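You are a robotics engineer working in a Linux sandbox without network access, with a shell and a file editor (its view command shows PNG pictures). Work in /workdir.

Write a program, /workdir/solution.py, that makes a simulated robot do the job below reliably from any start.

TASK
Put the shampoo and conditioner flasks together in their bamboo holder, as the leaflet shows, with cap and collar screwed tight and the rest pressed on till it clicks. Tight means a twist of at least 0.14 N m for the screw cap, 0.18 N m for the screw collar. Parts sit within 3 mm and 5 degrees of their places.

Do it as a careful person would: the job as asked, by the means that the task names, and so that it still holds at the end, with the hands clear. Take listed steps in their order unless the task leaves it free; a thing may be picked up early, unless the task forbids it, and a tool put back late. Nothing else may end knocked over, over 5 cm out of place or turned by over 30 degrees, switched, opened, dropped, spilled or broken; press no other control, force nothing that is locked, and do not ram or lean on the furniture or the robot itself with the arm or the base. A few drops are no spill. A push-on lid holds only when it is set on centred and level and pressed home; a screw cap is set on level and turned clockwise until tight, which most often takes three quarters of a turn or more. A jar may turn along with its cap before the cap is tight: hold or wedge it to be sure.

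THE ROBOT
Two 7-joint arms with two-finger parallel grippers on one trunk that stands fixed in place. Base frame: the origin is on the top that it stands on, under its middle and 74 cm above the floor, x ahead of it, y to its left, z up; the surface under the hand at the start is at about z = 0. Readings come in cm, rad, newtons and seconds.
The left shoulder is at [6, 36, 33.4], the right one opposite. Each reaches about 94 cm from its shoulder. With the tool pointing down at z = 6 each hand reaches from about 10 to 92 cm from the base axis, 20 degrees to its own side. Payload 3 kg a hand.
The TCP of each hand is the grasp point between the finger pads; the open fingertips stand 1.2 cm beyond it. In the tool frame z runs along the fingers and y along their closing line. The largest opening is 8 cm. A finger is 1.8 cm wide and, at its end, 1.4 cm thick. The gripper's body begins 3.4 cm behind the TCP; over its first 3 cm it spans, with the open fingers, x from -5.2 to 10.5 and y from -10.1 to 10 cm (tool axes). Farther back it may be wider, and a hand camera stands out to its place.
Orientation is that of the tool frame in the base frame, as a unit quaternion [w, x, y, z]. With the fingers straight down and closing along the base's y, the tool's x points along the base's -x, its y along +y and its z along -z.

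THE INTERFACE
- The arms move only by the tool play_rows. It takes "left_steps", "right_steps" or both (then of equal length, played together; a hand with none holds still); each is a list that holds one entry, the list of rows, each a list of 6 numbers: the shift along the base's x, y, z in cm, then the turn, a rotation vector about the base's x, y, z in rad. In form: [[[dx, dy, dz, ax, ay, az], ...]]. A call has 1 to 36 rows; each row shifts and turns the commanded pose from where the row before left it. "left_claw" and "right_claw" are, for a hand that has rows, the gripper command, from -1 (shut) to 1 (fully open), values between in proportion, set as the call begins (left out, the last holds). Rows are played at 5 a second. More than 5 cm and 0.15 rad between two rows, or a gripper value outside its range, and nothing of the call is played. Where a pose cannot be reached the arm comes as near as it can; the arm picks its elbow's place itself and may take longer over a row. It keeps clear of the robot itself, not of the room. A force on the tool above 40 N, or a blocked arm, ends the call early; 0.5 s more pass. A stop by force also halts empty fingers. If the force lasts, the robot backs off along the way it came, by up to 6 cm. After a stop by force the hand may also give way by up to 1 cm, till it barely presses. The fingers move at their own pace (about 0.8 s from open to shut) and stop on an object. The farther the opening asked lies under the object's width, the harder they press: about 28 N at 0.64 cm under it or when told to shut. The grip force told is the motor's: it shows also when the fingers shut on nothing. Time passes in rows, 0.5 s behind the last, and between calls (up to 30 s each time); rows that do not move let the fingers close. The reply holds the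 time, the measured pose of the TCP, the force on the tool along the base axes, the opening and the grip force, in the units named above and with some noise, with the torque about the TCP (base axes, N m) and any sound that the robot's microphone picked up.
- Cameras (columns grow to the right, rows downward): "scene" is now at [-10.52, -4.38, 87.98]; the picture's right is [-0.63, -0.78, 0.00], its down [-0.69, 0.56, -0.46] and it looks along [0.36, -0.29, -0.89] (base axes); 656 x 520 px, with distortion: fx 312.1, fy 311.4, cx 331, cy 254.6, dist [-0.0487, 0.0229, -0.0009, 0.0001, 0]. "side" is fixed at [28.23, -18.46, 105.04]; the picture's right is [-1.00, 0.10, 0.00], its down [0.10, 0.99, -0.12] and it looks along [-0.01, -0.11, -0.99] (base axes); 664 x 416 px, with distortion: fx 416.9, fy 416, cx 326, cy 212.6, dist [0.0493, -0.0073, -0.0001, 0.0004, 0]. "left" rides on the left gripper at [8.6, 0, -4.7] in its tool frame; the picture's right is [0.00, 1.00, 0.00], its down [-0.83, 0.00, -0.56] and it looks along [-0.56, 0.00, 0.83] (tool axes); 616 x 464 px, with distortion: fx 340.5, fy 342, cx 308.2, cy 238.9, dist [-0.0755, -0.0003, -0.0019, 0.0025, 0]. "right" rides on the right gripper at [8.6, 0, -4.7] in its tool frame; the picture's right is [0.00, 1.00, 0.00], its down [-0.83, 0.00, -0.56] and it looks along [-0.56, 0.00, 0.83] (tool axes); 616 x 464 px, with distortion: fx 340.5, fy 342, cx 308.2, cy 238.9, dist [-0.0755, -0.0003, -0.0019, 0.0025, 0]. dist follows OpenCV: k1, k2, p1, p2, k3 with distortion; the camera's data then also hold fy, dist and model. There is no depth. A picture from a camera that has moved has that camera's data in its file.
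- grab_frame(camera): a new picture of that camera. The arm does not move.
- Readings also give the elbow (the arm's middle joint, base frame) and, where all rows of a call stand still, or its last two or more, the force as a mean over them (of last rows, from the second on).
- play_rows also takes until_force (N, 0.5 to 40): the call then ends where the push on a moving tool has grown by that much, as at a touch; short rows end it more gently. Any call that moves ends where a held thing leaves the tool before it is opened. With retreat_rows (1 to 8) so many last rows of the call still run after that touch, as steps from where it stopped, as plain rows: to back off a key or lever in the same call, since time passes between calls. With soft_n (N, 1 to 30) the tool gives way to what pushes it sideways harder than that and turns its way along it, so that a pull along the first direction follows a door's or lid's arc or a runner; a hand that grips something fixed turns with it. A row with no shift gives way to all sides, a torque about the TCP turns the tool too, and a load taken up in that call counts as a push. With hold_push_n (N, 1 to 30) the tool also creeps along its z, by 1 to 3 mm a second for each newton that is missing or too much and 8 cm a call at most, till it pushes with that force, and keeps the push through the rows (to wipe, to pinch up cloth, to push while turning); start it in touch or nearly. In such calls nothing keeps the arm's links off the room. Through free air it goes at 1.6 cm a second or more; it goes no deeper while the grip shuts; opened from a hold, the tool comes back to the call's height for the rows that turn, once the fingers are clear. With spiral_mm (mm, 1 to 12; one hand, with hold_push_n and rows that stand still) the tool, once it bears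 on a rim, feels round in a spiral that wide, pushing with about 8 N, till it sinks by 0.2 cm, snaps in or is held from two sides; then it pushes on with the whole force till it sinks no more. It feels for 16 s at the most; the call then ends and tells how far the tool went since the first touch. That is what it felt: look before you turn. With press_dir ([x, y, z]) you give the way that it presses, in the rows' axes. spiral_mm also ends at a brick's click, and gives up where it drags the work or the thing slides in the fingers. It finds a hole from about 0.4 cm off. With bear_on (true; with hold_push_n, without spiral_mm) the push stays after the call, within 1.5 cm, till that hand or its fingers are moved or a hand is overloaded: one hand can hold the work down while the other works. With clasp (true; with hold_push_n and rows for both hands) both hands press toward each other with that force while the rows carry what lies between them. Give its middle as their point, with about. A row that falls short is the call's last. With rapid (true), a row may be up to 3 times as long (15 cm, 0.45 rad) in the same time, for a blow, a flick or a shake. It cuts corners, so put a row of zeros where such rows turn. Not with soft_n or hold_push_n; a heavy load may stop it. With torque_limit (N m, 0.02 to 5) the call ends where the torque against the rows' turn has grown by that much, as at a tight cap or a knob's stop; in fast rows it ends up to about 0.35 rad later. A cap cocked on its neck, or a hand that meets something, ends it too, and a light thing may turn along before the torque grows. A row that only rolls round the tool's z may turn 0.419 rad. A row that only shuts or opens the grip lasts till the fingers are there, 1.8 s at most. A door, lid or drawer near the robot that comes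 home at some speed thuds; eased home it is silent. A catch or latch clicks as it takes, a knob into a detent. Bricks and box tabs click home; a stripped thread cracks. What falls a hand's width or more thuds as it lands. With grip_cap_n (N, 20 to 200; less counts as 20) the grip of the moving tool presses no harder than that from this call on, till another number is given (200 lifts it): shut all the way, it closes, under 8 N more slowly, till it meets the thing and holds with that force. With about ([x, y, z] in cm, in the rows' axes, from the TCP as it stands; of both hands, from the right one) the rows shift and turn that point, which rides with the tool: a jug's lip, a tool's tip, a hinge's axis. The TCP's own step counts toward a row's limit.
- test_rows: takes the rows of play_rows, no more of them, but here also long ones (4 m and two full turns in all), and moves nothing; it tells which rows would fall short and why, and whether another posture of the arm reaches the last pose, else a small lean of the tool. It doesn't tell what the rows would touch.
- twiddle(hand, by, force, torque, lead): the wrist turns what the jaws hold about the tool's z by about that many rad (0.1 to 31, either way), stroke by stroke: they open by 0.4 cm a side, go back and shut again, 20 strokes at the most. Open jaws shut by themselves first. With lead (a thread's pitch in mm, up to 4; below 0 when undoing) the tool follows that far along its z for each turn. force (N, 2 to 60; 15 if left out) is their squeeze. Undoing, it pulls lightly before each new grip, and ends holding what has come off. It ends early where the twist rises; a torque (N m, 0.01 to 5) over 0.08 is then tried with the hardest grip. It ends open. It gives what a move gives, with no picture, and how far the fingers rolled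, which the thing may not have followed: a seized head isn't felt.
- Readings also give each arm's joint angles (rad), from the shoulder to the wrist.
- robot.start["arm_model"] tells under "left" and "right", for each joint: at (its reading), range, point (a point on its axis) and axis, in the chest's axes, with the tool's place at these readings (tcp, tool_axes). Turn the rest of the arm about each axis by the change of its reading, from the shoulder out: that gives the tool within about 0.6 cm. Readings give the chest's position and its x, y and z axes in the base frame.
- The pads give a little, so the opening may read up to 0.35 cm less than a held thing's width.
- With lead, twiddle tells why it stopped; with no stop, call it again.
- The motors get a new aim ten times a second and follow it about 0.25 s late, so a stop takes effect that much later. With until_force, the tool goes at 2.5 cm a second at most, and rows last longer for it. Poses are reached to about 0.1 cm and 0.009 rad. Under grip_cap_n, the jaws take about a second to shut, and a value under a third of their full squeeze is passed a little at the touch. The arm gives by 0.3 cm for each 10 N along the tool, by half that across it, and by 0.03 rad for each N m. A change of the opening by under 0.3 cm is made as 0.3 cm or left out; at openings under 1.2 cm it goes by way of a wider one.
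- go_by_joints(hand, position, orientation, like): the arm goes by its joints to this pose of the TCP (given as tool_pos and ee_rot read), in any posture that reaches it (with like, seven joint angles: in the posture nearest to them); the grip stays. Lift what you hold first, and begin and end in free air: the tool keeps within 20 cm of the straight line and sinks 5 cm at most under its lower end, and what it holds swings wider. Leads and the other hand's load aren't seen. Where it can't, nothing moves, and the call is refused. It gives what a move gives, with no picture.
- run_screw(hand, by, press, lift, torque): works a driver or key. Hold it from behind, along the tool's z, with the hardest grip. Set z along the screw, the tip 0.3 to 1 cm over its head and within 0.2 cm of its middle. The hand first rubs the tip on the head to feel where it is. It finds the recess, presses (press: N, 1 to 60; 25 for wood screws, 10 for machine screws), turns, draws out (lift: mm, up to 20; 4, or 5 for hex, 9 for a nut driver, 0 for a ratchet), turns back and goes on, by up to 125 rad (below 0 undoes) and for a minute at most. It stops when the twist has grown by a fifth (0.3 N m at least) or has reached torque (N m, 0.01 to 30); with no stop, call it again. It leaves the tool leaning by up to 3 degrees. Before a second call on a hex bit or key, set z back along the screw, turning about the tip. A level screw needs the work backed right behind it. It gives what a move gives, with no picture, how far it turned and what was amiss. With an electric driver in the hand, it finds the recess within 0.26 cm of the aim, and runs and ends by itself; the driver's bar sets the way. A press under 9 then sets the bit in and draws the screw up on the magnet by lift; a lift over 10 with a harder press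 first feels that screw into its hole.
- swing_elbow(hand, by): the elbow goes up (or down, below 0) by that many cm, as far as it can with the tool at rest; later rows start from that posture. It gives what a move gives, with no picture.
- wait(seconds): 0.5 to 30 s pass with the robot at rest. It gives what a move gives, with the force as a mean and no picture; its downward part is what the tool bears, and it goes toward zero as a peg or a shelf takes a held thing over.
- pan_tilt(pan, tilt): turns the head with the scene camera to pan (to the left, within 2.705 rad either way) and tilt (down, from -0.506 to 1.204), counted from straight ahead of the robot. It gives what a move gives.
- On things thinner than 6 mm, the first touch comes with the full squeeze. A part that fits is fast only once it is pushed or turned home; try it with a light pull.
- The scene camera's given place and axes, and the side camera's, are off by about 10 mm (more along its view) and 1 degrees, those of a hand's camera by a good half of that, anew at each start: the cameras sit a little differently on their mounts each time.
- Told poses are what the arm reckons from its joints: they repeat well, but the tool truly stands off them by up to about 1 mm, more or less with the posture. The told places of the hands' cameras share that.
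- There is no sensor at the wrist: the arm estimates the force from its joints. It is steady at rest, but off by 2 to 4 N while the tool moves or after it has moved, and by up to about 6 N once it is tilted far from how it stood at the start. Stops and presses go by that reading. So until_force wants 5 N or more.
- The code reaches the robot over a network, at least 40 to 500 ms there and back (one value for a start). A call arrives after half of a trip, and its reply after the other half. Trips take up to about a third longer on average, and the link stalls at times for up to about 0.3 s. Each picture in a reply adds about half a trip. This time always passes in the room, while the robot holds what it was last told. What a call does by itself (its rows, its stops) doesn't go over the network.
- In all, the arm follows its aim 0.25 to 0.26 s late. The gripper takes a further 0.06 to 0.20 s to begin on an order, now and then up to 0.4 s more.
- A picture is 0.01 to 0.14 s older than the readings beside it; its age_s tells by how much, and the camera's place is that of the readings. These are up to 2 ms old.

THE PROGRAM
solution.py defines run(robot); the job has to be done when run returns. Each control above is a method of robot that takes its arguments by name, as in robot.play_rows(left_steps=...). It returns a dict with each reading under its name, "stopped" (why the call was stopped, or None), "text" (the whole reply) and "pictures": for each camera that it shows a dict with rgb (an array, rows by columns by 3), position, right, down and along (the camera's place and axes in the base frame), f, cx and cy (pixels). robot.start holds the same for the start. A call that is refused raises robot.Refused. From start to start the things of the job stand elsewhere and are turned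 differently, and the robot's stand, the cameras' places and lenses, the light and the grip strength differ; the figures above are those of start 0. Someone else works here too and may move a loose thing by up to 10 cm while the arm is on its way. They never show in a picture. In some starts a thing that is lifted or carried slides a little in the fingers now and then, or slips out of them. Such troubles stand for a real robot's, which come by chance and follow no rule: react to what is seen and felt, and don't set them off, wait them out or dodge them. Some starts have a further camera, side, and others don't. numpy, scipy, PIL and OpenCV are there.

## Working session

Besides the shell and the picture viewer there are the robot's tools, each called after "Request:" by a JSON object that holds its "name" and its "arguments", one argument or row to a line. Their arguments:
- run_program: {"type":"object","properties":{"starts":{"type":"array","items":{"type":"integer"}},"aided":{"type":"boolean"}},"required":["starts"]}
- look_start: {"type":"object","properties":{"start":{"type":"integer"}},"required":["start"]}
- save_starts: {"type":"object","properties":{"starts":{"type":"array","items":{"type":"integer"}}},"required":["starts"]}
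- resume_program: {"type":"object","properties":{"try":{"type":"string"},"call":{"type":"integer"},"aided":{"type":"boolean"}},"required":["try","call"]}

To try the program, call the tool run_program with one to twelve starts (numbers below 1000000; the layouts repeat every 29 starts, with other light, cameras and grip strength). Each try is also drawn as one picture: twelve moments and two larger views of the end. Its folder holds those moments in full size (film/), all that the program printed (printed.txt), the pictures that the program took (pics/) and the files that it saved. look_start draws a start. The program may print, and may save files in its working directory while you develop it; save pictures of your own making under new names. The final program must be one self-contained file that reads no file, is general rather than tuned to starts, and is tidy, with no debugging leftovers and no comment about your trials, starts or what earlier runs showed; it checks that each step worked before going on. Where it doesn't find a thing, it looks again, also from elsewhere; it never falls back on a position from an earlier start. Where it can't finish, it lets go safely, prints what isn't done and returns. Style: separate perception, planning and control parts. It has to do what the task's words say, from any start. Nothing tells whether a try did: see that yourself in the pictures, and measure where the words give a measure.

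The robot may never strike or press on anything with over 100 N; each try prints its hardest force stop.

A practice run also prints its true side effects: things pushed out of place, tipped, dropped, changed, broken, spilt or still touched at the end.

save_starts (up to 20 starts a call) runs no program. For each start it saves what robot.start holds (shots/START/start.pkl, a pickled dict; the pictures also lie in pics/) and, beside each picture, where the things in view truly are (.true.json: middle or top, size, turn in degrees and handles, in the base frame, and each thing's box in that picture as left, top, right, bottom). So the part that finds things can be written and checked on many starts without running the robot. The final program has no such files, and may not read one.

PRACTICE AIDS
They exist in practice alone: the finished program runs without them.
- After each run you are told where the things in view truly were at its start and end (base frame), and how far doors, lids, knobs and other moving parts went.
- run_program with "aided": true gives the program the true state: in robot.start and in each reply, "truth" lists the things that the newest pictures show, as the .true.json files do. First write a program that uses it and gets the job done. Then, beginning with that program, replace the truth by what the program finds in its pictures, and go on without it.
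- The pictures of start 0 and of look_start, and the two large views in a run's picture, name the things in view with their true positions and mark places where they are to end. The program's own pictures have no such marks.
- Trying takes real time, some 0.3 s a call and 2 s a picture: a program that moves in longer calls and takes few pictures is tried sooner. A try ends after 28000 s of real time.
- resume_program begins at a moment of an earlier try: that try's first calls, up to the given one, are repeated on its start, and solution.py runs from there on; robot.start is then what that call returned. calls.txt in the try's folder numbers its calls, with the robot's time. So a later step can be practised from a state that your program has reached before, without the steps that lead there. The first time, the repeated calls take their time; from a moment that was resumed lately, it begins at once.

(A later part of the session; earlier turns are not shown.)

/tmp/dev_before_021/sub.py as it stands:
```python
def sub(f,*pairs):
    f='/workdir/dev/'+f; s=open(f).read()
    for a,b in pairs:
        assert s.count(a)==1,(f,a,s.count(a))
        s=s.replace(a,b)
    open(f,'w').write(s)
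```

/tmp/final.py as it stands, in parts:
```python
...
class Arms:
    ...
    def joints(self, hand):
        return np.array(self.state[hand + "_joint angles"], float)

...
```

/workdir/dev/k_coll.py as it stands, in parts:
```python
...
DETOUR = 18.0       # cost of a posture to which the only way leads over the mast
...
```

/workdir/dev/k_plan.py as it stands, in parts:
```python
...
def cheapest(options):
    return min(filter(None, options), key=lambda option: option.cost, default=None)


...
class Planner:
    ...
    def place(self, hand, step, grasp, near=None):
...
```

```bash
cd /workdir/dev && cat k_job.py
```

```text
# --------------------------------------------------------------------------
# Control: the job
# --------------------------------------------------------------------------

TRIES = 8
SEARCH_LOOKS = 30
TOUCH = 7.0         # force that counts as a touch
PRESSES = (16.0, 30.0)
THREAD_PITCH = 3.0  # mm
THREAD_RISE = 0.6   # a cap rests this far above its seat before it is turned
EMPTY = 0.05        # an opening under this holds nothing
SEATED = 0.28       # a part this near its seat's height is home


class Job:
    def __init__(self, robot):
        self.arms, self.world = Arms(robot), World()
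        self.eyes, self.planner = Eyes(self.world), None
        self.hand = None                    # the hand at work
        self.parked = {}                    # hand: posture
        self.bound_for = None               # the hand and posture last travelled to
        self.held, self.grasp = None, None
        self.least_opening = EMPTY          # under this, the part no longer sits in the fingers as it was taken
        self.done, self.fast = [], set()    # fast: parts that have clicked, or have been turned tight

    # ---- getting about

    def spheres(self, hand):
        carrying = self.held and hand == self.hand
        return tool_spheres(self.arms.opening(hand), load_spheres(self.held, inverse(self.grasp.tool)) if carrying else None)

    def travel(self, hand, posture):
        solids = self.planner.solids([self.held]) + self.planner.unknown_solids()
        space, self.bound_for = Space(hand, solids, self.arms.joints(other_hand(hand))), (hand, posture)
        carrying = self.held and hand == self.hand
        route = plan_route(space, self.arms.joints(hand), posture, self.spheres(hand), low=carrying)
        if route is None:
            raise Blocked(f"no clear route for the {hand} arm")
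        self.parked.pop(hand, None)
        for waypoint in route:
            if carrying:
                self.arms.glide(hand, waypoint, self.check_hold)
            else:
                self.arms.swing(hand, waypoint)

    def shun(self):
        """Notes that the posture last travelled to has led to trouble."""
        hand, posture = self.bound_for
        self.planner.shunned[hand].append(posture)

    def park(self, hand, posture):
        if hand not in self.parked:
            self.travel(hand, self.planner.ready(hand))
        self.travel(hand, posture)
        self.parked[hand] = posture

    def use(self, hand, work=None):
        """Makes this the hand at work, with the other arm out of the way of the work."""
        idle = other_hand(hand)
        posture = self.planner.parked(idle, work)
        if idle not in self.parked or (posture is not self.planner.parked(idle) and (posture != self.parked[idle]).any()):
            self.park(idle, posture)
        self.hand = hand
        if hand in self.parked:
            self.travel(hand, self.planner.ready(hand))

    def back_off(self, distance=APPROACH):
        self.arms.line(self.hand, backed(self.arms.tool(self.hand), distance))

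    # ---- looking

    def see(self, camera=None):
        camera = camera or self.hand
        picture = self.arms.picture(camera)
        if self.held:
            self.world.poses[self.held] = self.arms.tool(self.hand) @ inverse(self.grasp.tool)
        hold = (self.arms.tool(camera), self.arms.opening(camera)) if camera in HANDS else (None, None)
        return self.eyes.view(camera, picture, self.arms.both(), *hold)

    def look_at(self, target, distance, used):
        """A picture of a point from a side that none of the used tool poses had; None if there is no such view."""
        reach = self.planner.view(self.hand, target, distance, self.spheres(self.hand), used, self.arms.both())
        if reach is None:
            return None
        used.append(reach.tool)
        try:
            self.travel(self.hand, reach.posture)
        except Blocked:
            self.shun()
            return None
        return self.see()

    def find_leaflet(self):
        """The leaflet tells on which side the wall is, so it is looked for before the arms swing."""
        pan, tilt = self.arms.state["head pan, tilt"]
        for turned in (0, 0.5, -0.5, 1.1, -1.1):
            if turned:
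                self.arms.call("pan_tilt", pan=pan + turned, tilt=tilt - 0.1)
            if self.eyes.discover(self.see("scene"), [LEAFLET]):
                return
        raise Failure("the leaflet is nowhere to be seen")

    def find_missing(self):
        """Looks about, from ever other places, until it is known where every thing is."""
        used, checked, unseen, looks, idle = [], [], np.ones(len(SEARCH_GRID)), 0, 0
        while looks < SEARCH_LOOKS:
            if self.hand not in self.eyes.mounts and HOLDER not in self.world.missing():
                self.calibrate()
            missing = self.world.missing(self.held)
            unsure = [name for name in sorted(self.world.unsure) if checked.count(name) < 4]
            if not missing and not unsure:
                self.world.unsure.clear()
                return
            self.rise()
            searching = missing and (looks < 4 or not unsure)
            if searching:
                target, looks = self.planner.search_spot(missing[0], unseen), looks + 1
                view = self.look_at(target, 36 if looks < 9 else 28, used)
                unseen[np.linalg.norm(SEARCH_GRID - target, axis=1) < (8 if view else 15)] /= 2 if view else 4
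            else:
                checked.append(unsure[0])
                view = self.look_at(self.planner.telling_spot(unsure[0]), 30, used)
            if view is not None:
                self.eyes.review(view, None, self.held)
                unseen *= 1 - 0.95 * view.coverage(SEARCH_GRID) if searching else 1
            idle = 0 if missing != self.world.missing(self.held) or set(unsure) - self.world.unsure else idle + 1
            if idle % 3 == 2 and not self.held:
                self.use(other_hand(self.hand))
        raise Failure(f"the {missing[0]} is nowhere to be seen")

    def rise(self):
        """Takes the hand up above whatever may stand unseen on the table."""
        tool = self.arms.tool(self.hand)
        lowest = (placed_spheres(tool, self.spheres(self.hand))[:, 2] - self.spheres(self.hand)[:, 3]).min()
        for target in (shifted(tool, (UNKNOWN_HEIGHT + 1 - lowest) * UP), backed(tool, 6)) if lowest < UNKNOWN_HEIGHT else ():
            way = follow(self.hand, self.arms.joints(self.hand), target)
            if way is not None and self.planner.space(self.hand, [self.held]).full_gap(way, self.spheres(self.hand)).min() > 0.3:
                self.arms.line(self.hand, target)
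                return

    def calibrate(self):
        """Finds how the working hand's camera sits on its mount, from views all round the holder."""
        views, used = [], []
        for distance in (38, 27, 33, 24, 30, 36):
            if len(views) >= 4 and self.eyes.calibrate(views):
                return
            view = self.look_at(middle_of(HOLDER, self.world.poses[HOLDER]), distance, used)
            if view is not None:
                self.eyes.review(view)
                views.append(view)
            if HOLDER in self.world.lost:
                raise Setback("the holder is not where it was")
        if not self.eyes.calibrate(views):
            raise Setback(f"the {self.hand} camera could not be calibrated")

    def prepare(self, hand, work=None):
        self.use(hand, work)
        if hand not in self.eyes.mounts:
            self.calibrate()
            return False
        return True

    def survey(self):
        self.arms.raise_both(12)
        self.find_leaflet()
        self.planner = Planner(self.world)
        self.travel(self.planner.wall_hand, self.planner.ready(self.planner.wall_hand))
        self.use(self.planner.wall_hand)
        self.eyes.discover(self.see("scene"), [HOLDER])

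    # ---- taking things up and putting them down

    def sight(self, name, strict=False):
        """Measures where a thing is now. Plans no longer hold if it, or one near it, has been moved."""
        view, before = self.see(), self.world.poses[name]
        moved = self.eyes.review(view, name, self.held, strict)
        return view, not moved and apart(name, before, self.world.poses[name]) < MOVED

    def close_in(self, aim):
        """Moves the open fingers slowly round a thing; draws back if they meet something on the way."""
        try:
            self.arms.move(self.hand, aim, 0.5, until_force=2 * TOUCH)
        except Blocked:
            self.back_off()
            raise

    def take(self, transfer):
        """Closes the fingers on a thing."""
        name, hand, grasp, arms = transfer.name, self.hand, transfer.grasp, self.arms
        arms.grip(hand, grasp.opening)
        self.travel(hand, transfer.pick.posture)
        if not self.sight(name, strict=name != HOLDER)[1]:
            raise Setback(f"things have moved about the {name}")
        T, planned = self.world.poses[name], transfer.pick.tool @ inverse(grasp.tool)
        aim = (T if name == HOLDER else nearest_likeness(SHAPES[name], T, planned)) @ grasp.tool
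        aim = eased_off_feet(aim, self.spheres(hand))
        arms.move(hand, backed(aim, APPROACH / 2))
        self.close_in(aim)
        if not self.sight(name)[1]:
            self.back_off()
            raise Setback(f"things have moved about the {name}")
        self.world.put(name, T, self.world.doubts[name])     # the sight from farther off is the more exact one
        arms.align(hand, aim)
        arms.grip(hand, 0)
        self.least_opening = grasp.span * (0.38 if transfer.dragged or SHAPES[name].round else 0.8)
        if not self.least_opening < arms.opening(hand) < grasp.span + 0.45:
            arms.grip(hand, grasp.opening)
            self.back_off()
            self.eyes.forget(name)
            raise Setback(f"the {name} is not in the grip as it should be")
        self.held, self.grasp = name, grasp

    def check_hold(self):
        """Makes sure that the part has not slipped out of the fingers, nor swung round between them."""
        name = self.held
        if name and self.arms.opening(self.hand) < self.least_opening:
            self.arms.grip(self.hand, 0)
            place = self.shed() if self.arms.opening(self.hand) > EMPTY else self.arms.tool(self.hand)
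            self.release()
            self.world.lose(name, place)
            raise Setback(f"the {name} slipped in the fingers")

    def shed(self):
        """Lays the held part on the table, however it may hang in the fingers; gives the tool's pose there."""
        self.least_opening = EMPTY
        reach = self.planner.over_bare_spot(self.hand, self.held, self.arms.joints(self.hand))
        if reach is not None:
            with contextlib.suppress(Blocked):
                self.travel(self.hand, reach.posture)
        tool = self.arms.tool(self.hand)
        self.arms.line(self.hand, shifted(tool, (2 - tool[2, 3]) * UP), 0.5, until_force=TOUCH)
        place, self.held = self.arms.tool(self.hand), None
        self.arms.grip(self.hand, self.arms.opening(self.hand) + 1.5)
        self.back_off()
        return place

    def measure_hold(self, view):
        """Updates the grasp to how the part really sits in the fingers."""
        T = self.eyes.locate_held(view, self.held)
        if T is not None:
            self.grasp = self.grasp._replace(tool=inverse(T) @ view.tool)

    def aim_for(self, T):
        """The tool pose that brings the held part to pose T."""
        now = self.arms.tool(self.hand) @ inverse(self.grasp.tool)
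        return nearest_likeness(SHAPES[self.held], T, now) @ self.grasp.tool

    def release(self):
        self.arms.grip(self.hand, max(self.grasp.opening, self.arms.opening(self.hand) + 1))
        self.held = None

    def lift(self):
        tool = self.arms.tool(self.hand)
        self.arms.line(self.hand, shifted(tool, 0.8 * UP), 0.8)
        self.check_hold()
        self.arms.line(self.hand, lifted(tool), 2)
        self.check_hold()

    def put_down(self, spot=None):
        """Stands or lays the held part on a bare spot of the table."""
        name, hand = self.held, self.hand
        for _ in range(3):
            reach, landed = self.planner.put_down(hand, name, self.grasp, self.arms.joints(hand), spot)
            self.travel(hand, reach.posture)
            view = self.see()
            self.measure_hold(view)
            if not self.eyes.review(view, None, name):
                break
            spot = None
        aim, landed = touch_down(name, self.grasp, reach.tool, landed)
        self.arms.move(hand, shifted(aim, 1.2 * UP), 2)
        self.arms.line(hand, shifted(aim, -0.3 * UP), 0.25, until_force=TOUCH - 1)
        self.check_hold()
        self.world.put(name, landed)
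        self.release()
        self.back_off()
        self.sight(name, strict=True)

    def drag(self, target):
        """Slides the held thing to a pose, barely off the table."""
        name, tool = self.held, self.arms.tool(self.hand)
        shift = (target - self.world.poses[name])[:3, 3] * [1, 1, 0]
        self.arms.line(self.hand, shifted(tool, 0.5 * UP), 0.5)
        self.arms.line(self.hand, shifted(tool, shift + 0.5 * UP), 0.5, until_force=25)
        self.arms.line(self.hand, shifted(self.arms.tool(self.hand), -0.5 * UP), 0.25)
        self.world.put(name, shifted(self.world.poses[name], (self.arms.tool(self.hand) - tool)[:3, 3] * [1, 1, 0]))
        self.release()
        self.back_off()
        self.sight(name, strict=name != HOLDER)

    # ---- fitting

    def height_over_seat(self, step):
        return (self.arms.tool(self.hand) @ inverse(self.grasp.tool))[2, 3] - self.world.seat(step)[2, 3]

    def hover(self, step):
        """Brings the held part over its seat and measures both; tells whether that is in reach."""
        self.use(self.hand, self.world.seat(step)[:3, 3])
        for _ in range(4):
            self.find_missing()
            place = functools.partial(self.planner.place, self.hand, step, self.grasp)
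            reach = place(self.arms.joints(self.hand)) or place()
            if reach is None:
                return False
            self.travel(self.hand, reach.posture)
            for _ in range(3):
                view, unmoved = self.sight(step.base)
                if not unmoved:
                    break
                self.measure_hold(view)
                above = shifted(self.aim_for(self.world.seat(step)), (self.world.free_height(step) + HOVER / 2) * UP)
                gap = pose_gap(self.arms.tool(self.hand), above)
                if np.linalg.norm(gap[3:]) > 0.35:
                    break
                self.arms.align(self.hand, above)
                self.check_hold()
                if np.linalg.norm(gap[:2]) < 0.25 and np.linalg.norm(gap[3:]) < 0.05:
                    return True
        return False

    def insert(self, step, feel):
        """Lowers the held part onto its seat and presses it on; tells whether it went in."""
        arms, hand, self.arms.latched = self.arms, self.hand, False
        limit = {"set": 0.5, "press": 0.4, "screw": THREAD_RISE + 0.4}[step.fixing]
        touched = arms.line(hand, shifted(self.aim_for(self.world.seat(step)), -1.2 * UP), 0.35, until_force=TOUCH)
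        self.check_hold()
        if not touched:
            self.eyes.forget(HOLDER)
            return False
        if feel and self.height_over_seat(step) > limit:
            arms.push_down(hand, 10, spiral_mm=4)
        if step.fixing == "press":
            self.press_home()
        elif self.height_over_seat(step) > limit:
            arms.push_down(hand, 10)
        self.check_hold()
        return arms.latched or self.height_over_seat(step) < limit

    def press_home(self):
        for force in PRESSES:
            if not self.arms.latched:
                self.arms.push_down(self.hand, force)

    def leave(self, step):
        """Draws the hand back from a seated part, and notes whether that has clicked and stayed home."""
        self.back_off()
        if self.arms.latched:
            self.fast.add(step.name)

    def fit(self, step):
        """Puts the held part on its seat and lets go of it."""
        for attempt in range(3):
            if not self.hover(step):
                break
            above = self.arms.tool(self.hand)
            if self.insert(step, feel=attempt > 0):
                self.release()
                self.world.fix(step)
                self.fast.discard(step.name)
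                if step.fixing == "screw":
                    self.screw(step)
                self.leave(step)
                return
            self.arms.line(self.hand, shifted(self.arms.tool(self.hand), (above[2, 3] + 1 - self.arms.tool(self.hand)[2, 3]) * UP), 1)
        raise Setback(f"the {step.name} did not go on")

    def screw(self, step, rise=THREAD_RISE):
        """Turns a cap that lies on its thread, between the open fingers, until it is tight."""
        for _ in range(3):
            upright = self.world.seat(step) @ pose([0, 0, step.grip + rise], tool_down(0))
            heading = heading_of(self.arms.tool(self.hand)) - heading_of(upright)
            self.arms.align(self.hand, pose(upright[:3, 3], yawed(heading) @ upright[:3, :3]))
            reply = self.arms.call("twiddle", hand=self.hand, by=15, force=20, torque=step.twist, lead=THREAD_PITCH)
            if "rose to the torque" in (reply["stopped"] or ""):
                self.fast.add(step.name)
                return
            rise = THREAD_RISE / 2

    def return_to(self, step, plan, opening):
        """Brings a hand back over a seated part; gives the tool pose at the part. plan(hand) gives a reach or None."""
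        hand = next((hand for hand in (self.hand, other_hand(self.hand)) if plan(hand)), None)
        if hand is None:
            raise Failure(f"the {step.name} is out of reach on its seat")
        self.prepare(hand, self.world.seat(step)[:3, 3])
        reach, before = plan(hand), self.world.seat(step)
        self.arms.grip(hand, opening)
        if reach is not None:
            self.travel(hand, reach.posture)
        if reach is None or not self.sight(step.base)[1]:
            raise Setback(f"things have moved about the {step.base}")
        return shifted(reach.tool, (self.world.seat(step) - before)[:3, 3])

    def press_again(self, step):
        """Presses a seated part home with the shut fingertips."""
        top = self.return_to(step, lambda hand: self.planner.press(hand, step, self.arms.joints(hand)), 0)
        self.arms.move(self.hand, backed(top, 2))
        self.arms.latched = False
        self.arms.line(self.hand, backed(top, -0.5), 0.3, until_force=TOUCH)
        self.press_home()
        if not self.arms.latched:
            self.arms.line(self.hand, backed(self.arms.tool(self.hand), -0.5), 0.05, until_force=5)
        self.leave(step)
        self.arms.grip(self.hand, WIDEST)

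    def screw_again(self, step, rise):
        """Takes hold of a cap once more; one that stopped too high is eased back before it is turned on."""
        grasp = fitting_grasps(step)[0]
        aim = shifted(self.return_to(step, lambda hand: self.planner.place(hand, step, grasp), grasp.opening), rise * UP)
        self.arms.move(self.hand, backed(aim, 4))
        self.close_in(aim)
        if step.name in self.fast:
            self.fast.remove(step.name)
            self.arms.call("twiddle", hand=self.hand, by=-3, force=20)
            self.arms.grip(self.hand, grasp.opening)
        self.screw(step, rise)
        self.back_off()

    def is_home(self, step, rise, repeats):
        """Judges a part by how far it is seen to stand above its seat, and by what was felt and heard."""
        if step.fixing == "screw":
            return step.name in self.fast and rise < SEATED
        if step.fixing == "set" or step.name in self.fast or repeats > 1:
            return rise < 2 * SEATED
        return repeats > 0 and rise < SEATED

    def confirm(self, step):
        """Looks whether a part is home, and presses or turns it again if it is not."""
        used = []
        for attempt in range(4):
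            rise = self.eyes.rise_on_seat(self.see(), step)
            for distance in (22, 26) if rise is None else ():
                view = self.look_at(self.world.seat(step)[:3, 3], distance, used)
                rise = rise if rise is not None or view is None else self.eyes.rise_on_seat(view, step)
            if rise is None:
                self.world.lose(step.name, self.world.seat(step))
                raise Setback(f"the {step.name} is not on its seat")
            if self.is_home(step, rise, attempt):
                self.done.append(step.name)
                return
            if step.fixing == "screw":
                self.screw_again(step, min(rise, 2 * THREAD_RISE))
            else:
                self.press_again(step)
        raise Failure(f"the {step.name} does not go home")

    # ---- the whole

    def carry_out(self, transfer):
        if not self.prepare(transfer.hand, self.world.poses[transfer.name][:3, 3]):
            return
        self.take(transfer)
        if transfer.dragged:
            self.drag(transfer.spot)
            return
        self.lift()
        if transfer.spot is None:
            self.fit(next(step for step in STEPS if step.name == transfer.name))
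        else:
            self.put_down(transfer.spot)

    def advance(self, step):
        """Does the next thing that a step needs."""
        if self.held:
            self.put_down()
        self.find_missing()
        if step.name in self.world.bases:
            self.confirm(step)
            return
        move = None if self.world.bases else self.planner.early_move(self.hand)
        move = move or self.planner.transfer(step, self.hand)
        if move is None:
            raise Failure(f"there is no way to bring the {step.name} to its seat")
        self.carry_out(move)

    def recover(self, setback):
        """After a blocked move, an empty hand draws back to where it is not in the other arm's way."""
        blocked = isinstance(setback, Blocked)
        if blocked:
            self.shun()
        with contextlib.suppress(Setback):
            self.check_hold()
            if blocked and not self.held:
                self.travel(self.hand, self.planner.ready(self.hand))

    def work(self):
        self.survey()
        for step in STEPS:
            setbacks = 0
            for _ in range(3 * TRIES):
                try:
                    self.advance(step)
                except Setback as setback:
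                    setbacks += 1
                    print(f"{step.name}: {setback}")
                    self.recover(setback)
                if step.name in self.done or setbacks == TRIES:
                    break
            if step.name not in self.done:
                raise Failure(f"the {step.name} could not be fitted")

    def withdraw(self):
        """Puts down what is held and takes the hand clear of the work."""
        if self.held:
            with contextlib.suppress(Setback, Failure, self.arms.robot.Refused):
                self.put_down()
        if self.held:
            with contextlib.suppress(Setback):
                self.shed()
        if self.hand:
            with contextlib.suppress(Setback):
                self.travel(self.hand, self.planner.ready(self.hand))


def run(robot):
    job = Job(robot)
    try:
        job.work()
    except (Failure, Setback, robot.Refused) as problem:
        print(f"Stopped: {problem}.")
    job.withdraw()
    left = [step.name for step in STEPS if step.name not in job.done]
    print("Not done: " + ", ".join(left) if left else "Both flasks are put together in their holder.")
```

```bash
cd /workdir/dev && grep -n "DETOUR" -B3 -A22 k_coll.py | sed -n 1,120p; cat /tmp/t20.py; cat build.sh
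```

```text
135-ANY_HEIGHT = (-np.inf, np.inf)
136-EASY_POSTURE = np.array([0.2, 0.0, 0.0, 2.1, 0.0, 1.1, -0.785])
137-POSTURE_WEIGHT = np.array([0.1, 0.15, 0.45, 0.05, 0.25, 0.05, 0.03])
138:DETOUR = 18.0       # cost of a posture to which the only way leads over the mast
139-
140-
141-def posture_cost(joints):
142-    """How awkward postures are: far from the easy one, or near a joint's end."""
143-    room = np.minimum(joints - JOINT_LOW, JOINT_HIGH - joints)
144-    return ((joints - EASY_POSTURE) ** 2) @ POSTURE_WEIGHT + (np.maximum(0, 1 - room / 0.45) ** 2).sum(-1) * 3
145-
146-
147-def roundabout(hand, joints):
148-    """Which postures reach round behind the mast, or have the shoulder turned over."""
149-    centres = arm_spheres(link_frames(hand, joints))
150-    behind = (centres[..., 0] < -6) & (np.abs(centres[..., 1]) < 6)
151-    return behind.any(1) | ((np.abs(joints[:, 0]) > 1.9) & (joints[:, 1] < 0))
152-
153-
154-def best_postures(space, T, count=1, near=None):
155-    """The easiest clear postures for a tool pose, with their costs."""
156-    joints = postures(space.hand, T)
157-    joints = joints[joint_room(joints) > 0.09]
158-    cost = posture_cost(joints)
159-    if near is not None:
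160-        cost = cost + 0.15 * ((joints - near) ** 2).sum(-1)
161-    order, clear = np.argsort(cost), []
162-    for batch in (order[:48:2], order[48::4]):
163:        if len(batch) and all(total >= DETOUR for total, _ in clear):
164-            gap = space.arm_gap(joints[batch])
165:            totals = cost[batch] + np.maximum(0, 3 - gap) * 0.3 + DETOUR * roundabout(space.hand, joints[batch])
166-            clear += zip(totals[gap > 0.3], joints[batch][gap > 0.3])
167-    return sorted(clear, key=lambda entry: entry[0])[:count]
168-
169-
170-def plan_route(space, start, goal, tool, low=False):
171-    """Postures that lead from start to goal by straight moves of the joints, well clear of things; or None."""
172-    wide, fair, narrow = (Router(space, start, goal, tool, margin) for margin in (2.5, 1.5, 0.7))
173-    route = (wide.skim() if low else None) or wide.hop() or fair.hop() or wide.search(120) or fair.search(120)
174-    return route or narrow.hop() or narrow.search(400) or narrow.search(600)
175-
176-
177-class Router:
178-    """Finds ways between two postures that keep a margin; less is let pass near the ends."""
179-
180-    def __init__(self, space, start, goal, tool, margin):
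181-        self.space, self.ends, self.tool, self.margin = space, np.array([start, goal]), tool, margin
182-        self.end_gap = np.minimum(space.full_gap(self.ends, tool) - 0.25, margin)
183-        self.end_place = link_frames(space.hand, self.ends)[:, 8, :3, 3]
184-
185-    def blocked(self, way, band):
186-        places = link_frames(self.space.hand, way)[:, 8, :3, 3]
187-        away = np.linalg.norm(places[:, None] - self.end_place, axis=-1)
import sys; sys.argv=['x']
exec(open('/workdir/dev/fake.py').read().rsplit("if __name__",1)[0])
np.set_printoptions(suppress=True,precision=2,linewidth=200)
_p=plan_route
def plan_route(space,start,goal,tool,low=False):
    r=_p(space,start,goal,tool,low)
    if r is not None:
        w=np.vstack([np.linspace(a,b,20) for a,b in zip([start]+r,r)]); P=link_frames(space.hand,w)[:,8,:3,3]
        if P[:,2].max()>70 and low: print('ROUTE',space.hand,start,goal,P[0],P[-1],P[:,2].max(),roundabout(space.hand,np.array([start,goal])))
    return r
run(Fake(int(os.environ["N"])))
cd /workdir/dev
ALL="k_head.py k_geom.py k_parts.py k_arm.py k_coll.py k_model.py k_view.py k_fit.py k_see.py k_eyes.py k_plan.py k_arms.py k_job.py"
case $1 in
dev) cat $ALL x_log.py x_watch.py > ../solution.py;;
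final) cat $ALL > ../solution.py;;
esac
```

```bash
cd /workdir/dev && python3 - <<'E'
from sub import sub
sub('k_job.py',("""            reach = place(self.arms.joints(self.hand)) or place()
            if reach is None:
""","""            reach = place(self.arms.joints(self.hand))
            if reach is None or reach.cost >= DETOUR:
                reach = cheapest([reach, place()])
            if reach is None:
"""))
E
cd /workdir && bash dev/build.sh dev && (time N=11 SHOVE=5 python3 /tmp/t20.py 2>&1 | tail -12 | cut -c1-260); cat dev/fakeall.sh; head -30 dev/fake.py
```

```text
#356 t=629.1 carry_out short flask top left cost 1.3 lean 0 at [ 45.  -14.    1.7] spot None
  #362 play_rows left {'until_force': 14.0} t=639.0 p=[45.0, -14.0, 1.68] F=[0.0, 0.0, 0.0] o=5.54  ['']
#367 t=644.1 fit short flask top
   in hand short flask top [ 0.    0.   -0.01] 0 0
  #376 play_rows left {'until_force': 7.0} t=663.3 p=[23.71, -37.05, 17.79] F=[0.0, 0.0, 0.0] o=4.040010097696328 force ['']
  #377 play_rows left {'hold_push_n': 16.0} t=665.1 p=[23.71, -37.05, 17.79] F=[0.0, 0.0, 0.0] o=4.040010097696328  ['']
  #378 play_rows left {'hold_push_n': 30.0} t=666.9 p=[23.71, -37.05, 17.79] F=[0.0, 0.0, 0.0] o=4.040010097696328  ['heard: snap']
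#380 t=669.5 confirm short flask top
   on seat short flask top [-0.   -0.   -0.71] 0 0 0
#381 t=669.5 withdraw 
Both flasks are put together in their holder.
cpu 43 robot time 672.9 views 0 calls 382 MB 97
export OMP_NUM_THREADS=1; cd /workdir
(python3 dev/fake.py $(seq 0 2 28) > /tmp/f1.txt 2>&1 &  python3 dev/fake.py $(seq 1 2 27) > /tmp/f2.txt 2>&1; wait)
cat /tmp/f1.txt /tmp/f2.txt | grep -v -E "^   |^  #|^#|^Both" | cut -c1-150 | uniq -c | awk '{if ($2=="=====") printf "\n%s:", $3; else {if ($1==1) $1=""; printf " %s;", $0}}'; echo
"""Kinematic stand-in for the robot: catches planning errors before a real try."""
import sys,json,pickle,glob,os
os.system('true')
D='/workdir/dev/'
exec(''.join(open(D+f+'.py').read() for f in 'k_geom k_parts k_arm k_coll k_model k_plan x_eyes k_arms k_job x_log'.split()))
src=open(D+'lib.py').read(); exec(src[src.index('def true_pose'):])
class Fake:
    offline=True
    class Refused(Exception): pass
    def __init__(s,n):
        s.start=pickle.load(open(f'/workdir/shots/{n}/start.pkl','rb')); s.s=dict(s.start); s.s['text']=''; s.P=layout(n); s.held=None; s.on={}
        if os.environ.get('TUMBLE'):
            rg=np.random.default_rng(n+int(os.environ['TUMBLE']))
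            for k in rg.permutation(10)[:3]:
                m=STEPS[k].name; sh=SHAPES[m]; r=sh.rests[1+rg.integers(len(sh.rests)-1)] if k>1 else sh.rests[1]
                for _ in range(50):
                    T=pose(middle_of(m,s.P[m])*[1,1,0],yawed(rg.uniform(0,7)))@r.pose; pts=apply(T,sh.hull)
                    if min(so.distance(pts).min() for so in [x for o,X in s.P.items() if o!=m for x in solids_of(o,X)]+CAMERA_MAST+ARM_FEET)>.3: s.P[m]=T; print('TUMBLED',m,round(math.degrees(r.tilt))); break
        if os.environ.get('SHOVE'):
            rg=np.random.default_rng(n*100+int(os.environ['SHOVE'])); pts0=spheres_in(HOLDER_SIZE*[-.5,-.5,0],HOLDER_SIZE*[.5,.5,1],.5)[:,:3]
            for _ in range(500):
                d=rg.uniform(4,10)*yawed(rg.uniform(0,7))[:,0]; T=shifted(s.P[HOLDER],d)@pose(rotation=yawed(rg.normal(0,.1)))
                if min(so.distance(apply(T,pts0)).min() for so in [x for o,X in s.P.items() if o!=HOLDER for x in solids_of(o,X)]+CAMERA_MAST+ARM_FEET)>1.3: s.P[HOLDER]=T; print('SHOVED',d[:2].round(1)); break
        s.q={h:np.array(s.s[h+'_joint angles']) for h in HANDS}; s.scene=s.start['pictures']['scene']
        for h in HANDS: s.set(h,s.q[h])
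    def set(s,h,q):
        s.q[h]=np.array(q); T=tool_at(h,q); s.s[h+'_joint angles']=list(q); s.s[h+'_tool_pos']=T[:3,3].round(2).tolist(); s.s[h+'_ee_rot']=np.roll(Rotation.from_matrix(T[:3,:3]).as_quat(),1).tolist()
        if s.held and s.held[0]==h:
            s.P[s.held[1]]=T@s.held[2]; s.zs.append(T[:3,3])
            if os.environ.get('PINCH') and s.held[1]=='tall flask top' and len(s.zs)==5 and not getattr(s,'pinch',0): s.pinch=1; s.s[h+'_opening']=.2; s.held=(h,s.held[1],pose([0,-1,5.5],turn([PI*0,0,0]))@pose([0,0,0],turn([PI,0,0]))@pose([0,0,6.4],turn([PI,0,0]))@pose([0,0,0]))
real	0m45.131s
user	0m43.249s
sys	0m0.132s
```

```bash
cd /workdir && N=11 SHOVE=5 python3 /tmp/t20.py 2>&1 | grep -E "ROUTE|HIGH|SHOVED|Both|Not done|Stopped" | cut -c1-260; (bash dev/fakeall.sh > /tmp/fakeall.txt 2>&1 &) ; cat dev/k_head.py dev/k_geom.py dev/k_parts.py
```

```text
SHOVED [2.8 7.1]
Both flasks are put together in their holder.
"""Puts the shampoo and conditioner flasks together in their bamboo holder.

Perception lays models of the things on the colours and edges of the pictures.
Planning chooses hands, grasps, postures and routes that keep clear of them.
Control takes the leaflet's steps in order: it looks, grasps, sets on by touch,
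presses or screws, and checks each step before it goes on to the next.
"""

import contextlib
import copy
import functools
import itertools
import math
import re
from collections import namedtuple

import cv2
import numpy as np
from scipy.ndimage import map_coordinates
from scipy.spatial import KDTree
from scipy.spatial.transform import Rotation

PI = math.pi
UP = np.array([0.0, 0.0, 1.0])
HANDS = ("left", "right")


# --------------------------------------------------------------------------
# Geometry (cm, rad; a pose is a 4 x 4 matrix)
# --------------------------------------------------------------------------

def unit(v):
    v = np.asarray(v, float)
    return v / (np.linalg.norm(v, axis=-1, keepdims=True) + 1e-12)


def pose(position=(0, 0, 0), rotation=None):
    T = np.eye(4)
    T[:3, 3] = position
    if rotation is not None:
        T[:3, :3] = rotation
    return T


def turn(rotvec):
    return Rotation.from_rotvec(rotvec).as_matrix()


def rotvec_of(R):
    return Rotation.from_matrix(R).as_rotvec()


def yawed(angle):
    return turn([0, 0, angle])


def inverse(T):
    return pose(-T[:3, :3].T @ T[:3, 3], T[:3, :3].T)


def apply(T, points):
    return np.asarray(points, float) @ T[:3, :3].T + T[:3, 3]


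def shifted(T, shift):
    return pose(T[:3, 3] + shift, T[:3, :3])


def backed(T, distance):
    """The tool pose T drawn back along its own z."""
    return shifted(T, -distance * T[:3, 2])


def pose_gap(A, B):
    """Shift and turn (base axes) that take pose A to pose B."""
    return np.r_[B[:3, 3] - A[:3, 3], rotvec_of(B[:3, :3] @ A[:3, :3].T)]


def stepped(T, gap):
    return pose(T[:3, 3] + gap[:3], turn(gap[3:]) @ T[:3, :3])


def tilt_of(T):
    return math.acos(np.clip(T[2, 2], -1, 1))


def heading_of(T):
    return math.atan2(T[1, 0], T[0, 0])


def tool_down(heading):
    """Tool orientation with the fingers down and the camera looking along heading."""
    return yawed(heading) @ np.diag([-1.0, 1.0, -1.0])


# --------------------------------------------------------------------------
# The kit: shapes, and the leaflet's steps. A thing's origin is the middle of
# its foot, z runs up its axis and x along its longer side.
# --------------------------------------------------------------------------

WHITE, TEAL, PURPLE, ORANGE, YELLOW, BAMBOO, WOOD, SHADE = range(8)
OVAL_POWER = 2.5
MOVED = 1.5         # a thing this far off its place has been moved

Rest = namedtuple("Rest", "tilt least most pose")     # a part that leans by least to most settles in this pose


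class Shape:
    """A round or oval body: rings (z, half length, half width, colour above) up its outside, and its bores."""

    def __init__(self, rings, top_bore=None, foot_bore=None, label_gap=0.0):
        self.rings = np.array(rings, float)
        self.top_bore, self.foot_bore, self.label_gap = top_bore, foot_bore, label_gap
        self.height = self.rings[-1, 0]
        self.length, self.width = 2 * self.rings[:, 1].max(), 2 * self.rings[:, 2].max()
        self.round = self.length == self.width
        self.hull = np.vstack([ring_points(*ring[:3], np.arange(24) * PI / 12) for ring in self.rings])
        self.rests = self.find_rests()

    def find_rests(self):
        """The ways the body can stand or lie on the table, from upright to upside down."""
        z, a, b = self.rings[:, :3].T
        bulk = np.diff(z) * (a[1:] + a[:-1]) * (b[1:] + b[:-1])
        weight = bulk @ (z[1:] + z[:-1]) / 2 / bulk.sum()
        tilts = np.radians(np.arange(181))
        level = (np.outer(np.sin(tilts), b) + np.outer(np.cos(tilts), weight - z)).max(1)
        crests = [0] + [k for k in range(1, 180) if level[k] == level[max(0, k - 8):k + 9].max()] + [180]
        rests = []
        for first, last in zip(crests, crests[1:]):
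            tilt = tilts[first + level[first:last + 1].argmin()]
            rests.append(Rest(tilt, tilts[first], tilts[last], self.grounded(turn([tilt, 0, 0]))))
        return rests

    def grounded(self, R):
        """The pose, turned by R, in which the body touches the table with its middle over the origin."""
        return pose([*(-R[:2, 2] * self.height / 2), -(self.hull @ R[2]).min()], R)

    def rest_for(self, T):
        return next(rest for rest in self.rests if tilt_of(T) <= rest.most)


def ring_points(z, a, b, angles):
    """Points on a circle, or on an oval that is a little fuller than an ellipse."""
    power = 2 if a == b else OVAL_POWER
    c, s = np.cos(angles), np.sin(angles)
    scale = (np.abs(c) ** power + np.abs(s) ** power) ** (-1 / power)
    return np.c_[a * c * scale, b * s * scale, np.full(len(angles), z)]


def round_shape(colour, rings, top_bore=None, foot_bore=None):
    bores = [bore and (bore[0], bore[0], bore[1]) for bore in (top_bore, foot_bore)]
    return Shape([(z, radius, radius, colour) for z, radius in rings], *bores)


def flask_shape(colour, neck, bore):
    return Shape([(0, 2.93, 1.72, WHITE), (0.25, 3.13, 1.92, WHITE), (3.4, 3.2, 1.97, colour), (9.0, 3.32, 2.05, WHITE),
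                  (12.75, 3.4, 2.1, WHITE), (12.75, 3.21, 1.91, WHITE), (13.3, 3.21, 1.91, WHITE),
                  (13.65, neck, neck, WHITE), (15.02, neck, neck, WHITE)], (bore, bore, 3.0), label_gap=0.55)


def top_shape(colour, a, b, height, seam, chamfer):
    return Shape([(0, a, b, colour), (seam - 0.04, a, b, SHADE), (seam + 0.04, a, b, colour), (height - 0.29, a, b, colour),
                  (height, a - chamfer, b - chamfer, colour)], foot_bore=(a - 0.16, b - 0.16, height - 0.4))


HOLDER, LEAFLET, SHAMPOO, CONDITIONER = "flask holder", "leaflet", "shampoo flask", "conditioner flask"
HOLDER_SIZE = np.array([21.0, 9.0, 4.2])
LEAFLET_SIZE = (42.0, 29.7)
LEAFLET_SHEET = pose([0, -9.65, 0], turn([-0.47, 0, 0]))     # the sheet rises along z from its lower edge

SHAPES = {
    SHAMPOO: flask_shape(TEAL, 1.2, 0.98),
    CONDITIONER: flask_shape(PURPLE, 1.54, 1.33),
    "neck plug": round_shape(ORANGE, [(0, 0.87), (0.8, 0.87), (0.8, 1.125), (1.68, 1.125)], (0.835, 0.7)),
    "inner vial": round_shape(YELLOW, [(0, 1.28), (3.6, 1.28), (3.6, 1.53), (3.8, 1.53), (3.8, 1.26), (4.63, 1.26)],
                              (1.035, 4.4)),
    "screw cap": round_shape(TEAL, [(0, 1.47), (2.27, 1.47)], None, (1.25, 2.1)),
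    "nozzle insert": round_shape(WHITE, [(0, 1.0), (0.62, 1.0), (0.62, 1.27), (0.8, 1.27), (0.8, 0.62), (1.8, 0.62),
                                         (1.94, 0.42)], (0.18, 1.0)),
    "screw collar": round_shape(PURPLE, [(0, 1.81), (1.7, 1.81)], (1.28, 0.2), (1.6, 1.51)),
    "oval compartment": Shape([(0, 3.4, 2.1, WHITE), (3.17, 3.4, 2.1, TEAL), (3.8, 3.4, 2.1, WHITE), (4.05, 3.4, 2.1, WHITE),
                               (4.05, 3.2, 1.9, WHITE), (5.0, 3.2, 1.9, WHITE), (5.16, 3.03, 1.73, WHITE),
                               (5.16, 0.71, 0.71, WHITE), (5.42, 0.71, 0.71, WHITE)], (0.5, 0.5, 1.0), (3.3, 2.0, 3.8)),
    "tall flask top": top_shape(PURPLE, 3.39, 2.08, 6.43, 5.44, 0.39),
    "short flask top": top_shape(TEAL, 3.3, 2.02, 2.43, 1.34, 0.3),
}

# base and seat: where the part ends; grip: height of the TCP on it; twist: torque to screw it with
Step = namedtuple("Step", "name base seat fixing grip twist", defaults=(None,))
STEPS = [
    Step(SHAMPOO, HOLDER, (-5.2, 0.45, 1.3), "set", 12.2),
    Step(CONDITIONER, HOLDER, (5.2, 0.45, 1.3), "set", 12.2),
    Step("neck plug", SHAMPOO, (0, 0, 14.2), "press", 2.15),
    Step("inner vial", CONDITIONER, (0, 0, 11.5), "press", 5.15),
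    Step("screw cap", SHAMPOO, (0, 0, 13.9), "screw", 2.0, 0.20),
    Step("nozzle insert", CONDITIONER, (0, 0, 15.6), "press", 2.25),
    Step("screw collar", CONDITIONER, (0, 0, 13.9), "screw", 1.6, 0.25),
    Step("oval compartment", SHAMPOO, (0, 0, 12.75), "press", 2.8),
    Step("tall flask top", CONDITIONER, (0, 0, 12.75), "press", 4.2),
    Step("short flask top", SHAMPOO, (0, 0, 16.8), "press", 1.7),
]


def step_of(name):
    return next(step for step in STEPS if step.name == name)


def likenesses(shape):
    """The turns about its axis after which a part looks the same."""
    return [pose(rotation=yawed(a)) for a in (np.arange(24) * PI / 12 if shape.round else (0, PI))]


def nearest_likeness(shape, T, wanted):
    """Pose T of a part, turned about its axis to the likeness nearest to the wanted pose."""
    R = T[:3, :3].T @ wanted[:3, :3]
    angle = math.atan2(R[1, 0] - R[0, 1], R[0, 0] + R[1, 1])
    return T @ pose(rotation=yawed(angle if shape.round else PI * round(angle / PI)))


def middle_of(name, T):
    return apply(T, [0, 0, (SHAPES[name].height if name in SHAPES else HOLDER_SIZE[2]) / 2])


def apart(name, A, B):
    """How far a thing's points lie apart, roughly, between two of its poses."""
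    A = nearest_likeness(SHAPES[name], A, B) if name in SHAPES else A
    return np.linalg.norm(middle_of(name, A) - middle_of(name, B)) + 3 * np.linalg.norm(pose_gap(A, B)[3:])


class World:
    """What is known of the things: their poses, how far off these may be, and which parts sit on which."""

    def __init__(self):
        self.poses, self.doubts, self.bases, self.lost, self.table_marks = {}, {}, {}, set(), []
        self.unsure = set()     # things that have been seen from one place only

    def carried_by(self, name):
        """The parts that move along with a thing."""
        on_it = [part for part, base in self.bases.items() if base == name]
        return on_it + [upper for part in on_it for upper in self.carried_by(part)]

    def put(self, name, T, doubt=0.5):
        if name in self.poses:
            change = T @ inverse(self.poses[name])
            for part in self.carried_by(name):
                self.poses[part] = change @ self.poses[part]
        self.poses[name], self.doubts[name] = T, doubt
        self.lost.discard(name)
        self.table_marks.append(T[:2, 3])

    def fix(self, step):
        """Notes that a step's part now sits on its base."""
        self.poses[step.name], self.doubts[step.name] = self.seat(step), self.doubts[step.base]
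        self.bases[step.name] = step.base

    def lose(self, name, near=None):
        """Notes that a thing is no longer where it was; near is a pose to search from."""
        self.lost.add(name)
        self.bases.pop(name, None)
        self.unsure.discard(name)
        if near is not None:
            self.poses[name] = pose(near[:3, 3] * [1, 1, 0])

    def missing(self, held=None):
        names = [HOLDER, LEAFLET] + [step.name for step in STEPS]
        return [name for name in names if name != held and (name in self.lost or name not in self.poses)]

    def loose(self):
        """The steps whose parts lie at known places on the table."""
        return [step for step in STEPS if step.name in self.poses and step.name not in self.bases]

    def seat(self, step):
        return self.poses[step.base] @ pose(step.seat)

    def stack(self, step):
        """The things that a step's part is put into or over."""
        return [HOLDER] if step.base == HOLDER else [step.base] + self.carried_by(step.base)

    def free_height(self, step):
        """How far above its seat a part is clear of them."""
        tops = [2 * middle_of(name, self.poses[name])[2] - self.poses[name][2, 3]
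                for name in self.stack(step) if name != step.name]
        return max(tops) - self.seat(step)[2, 3]
```

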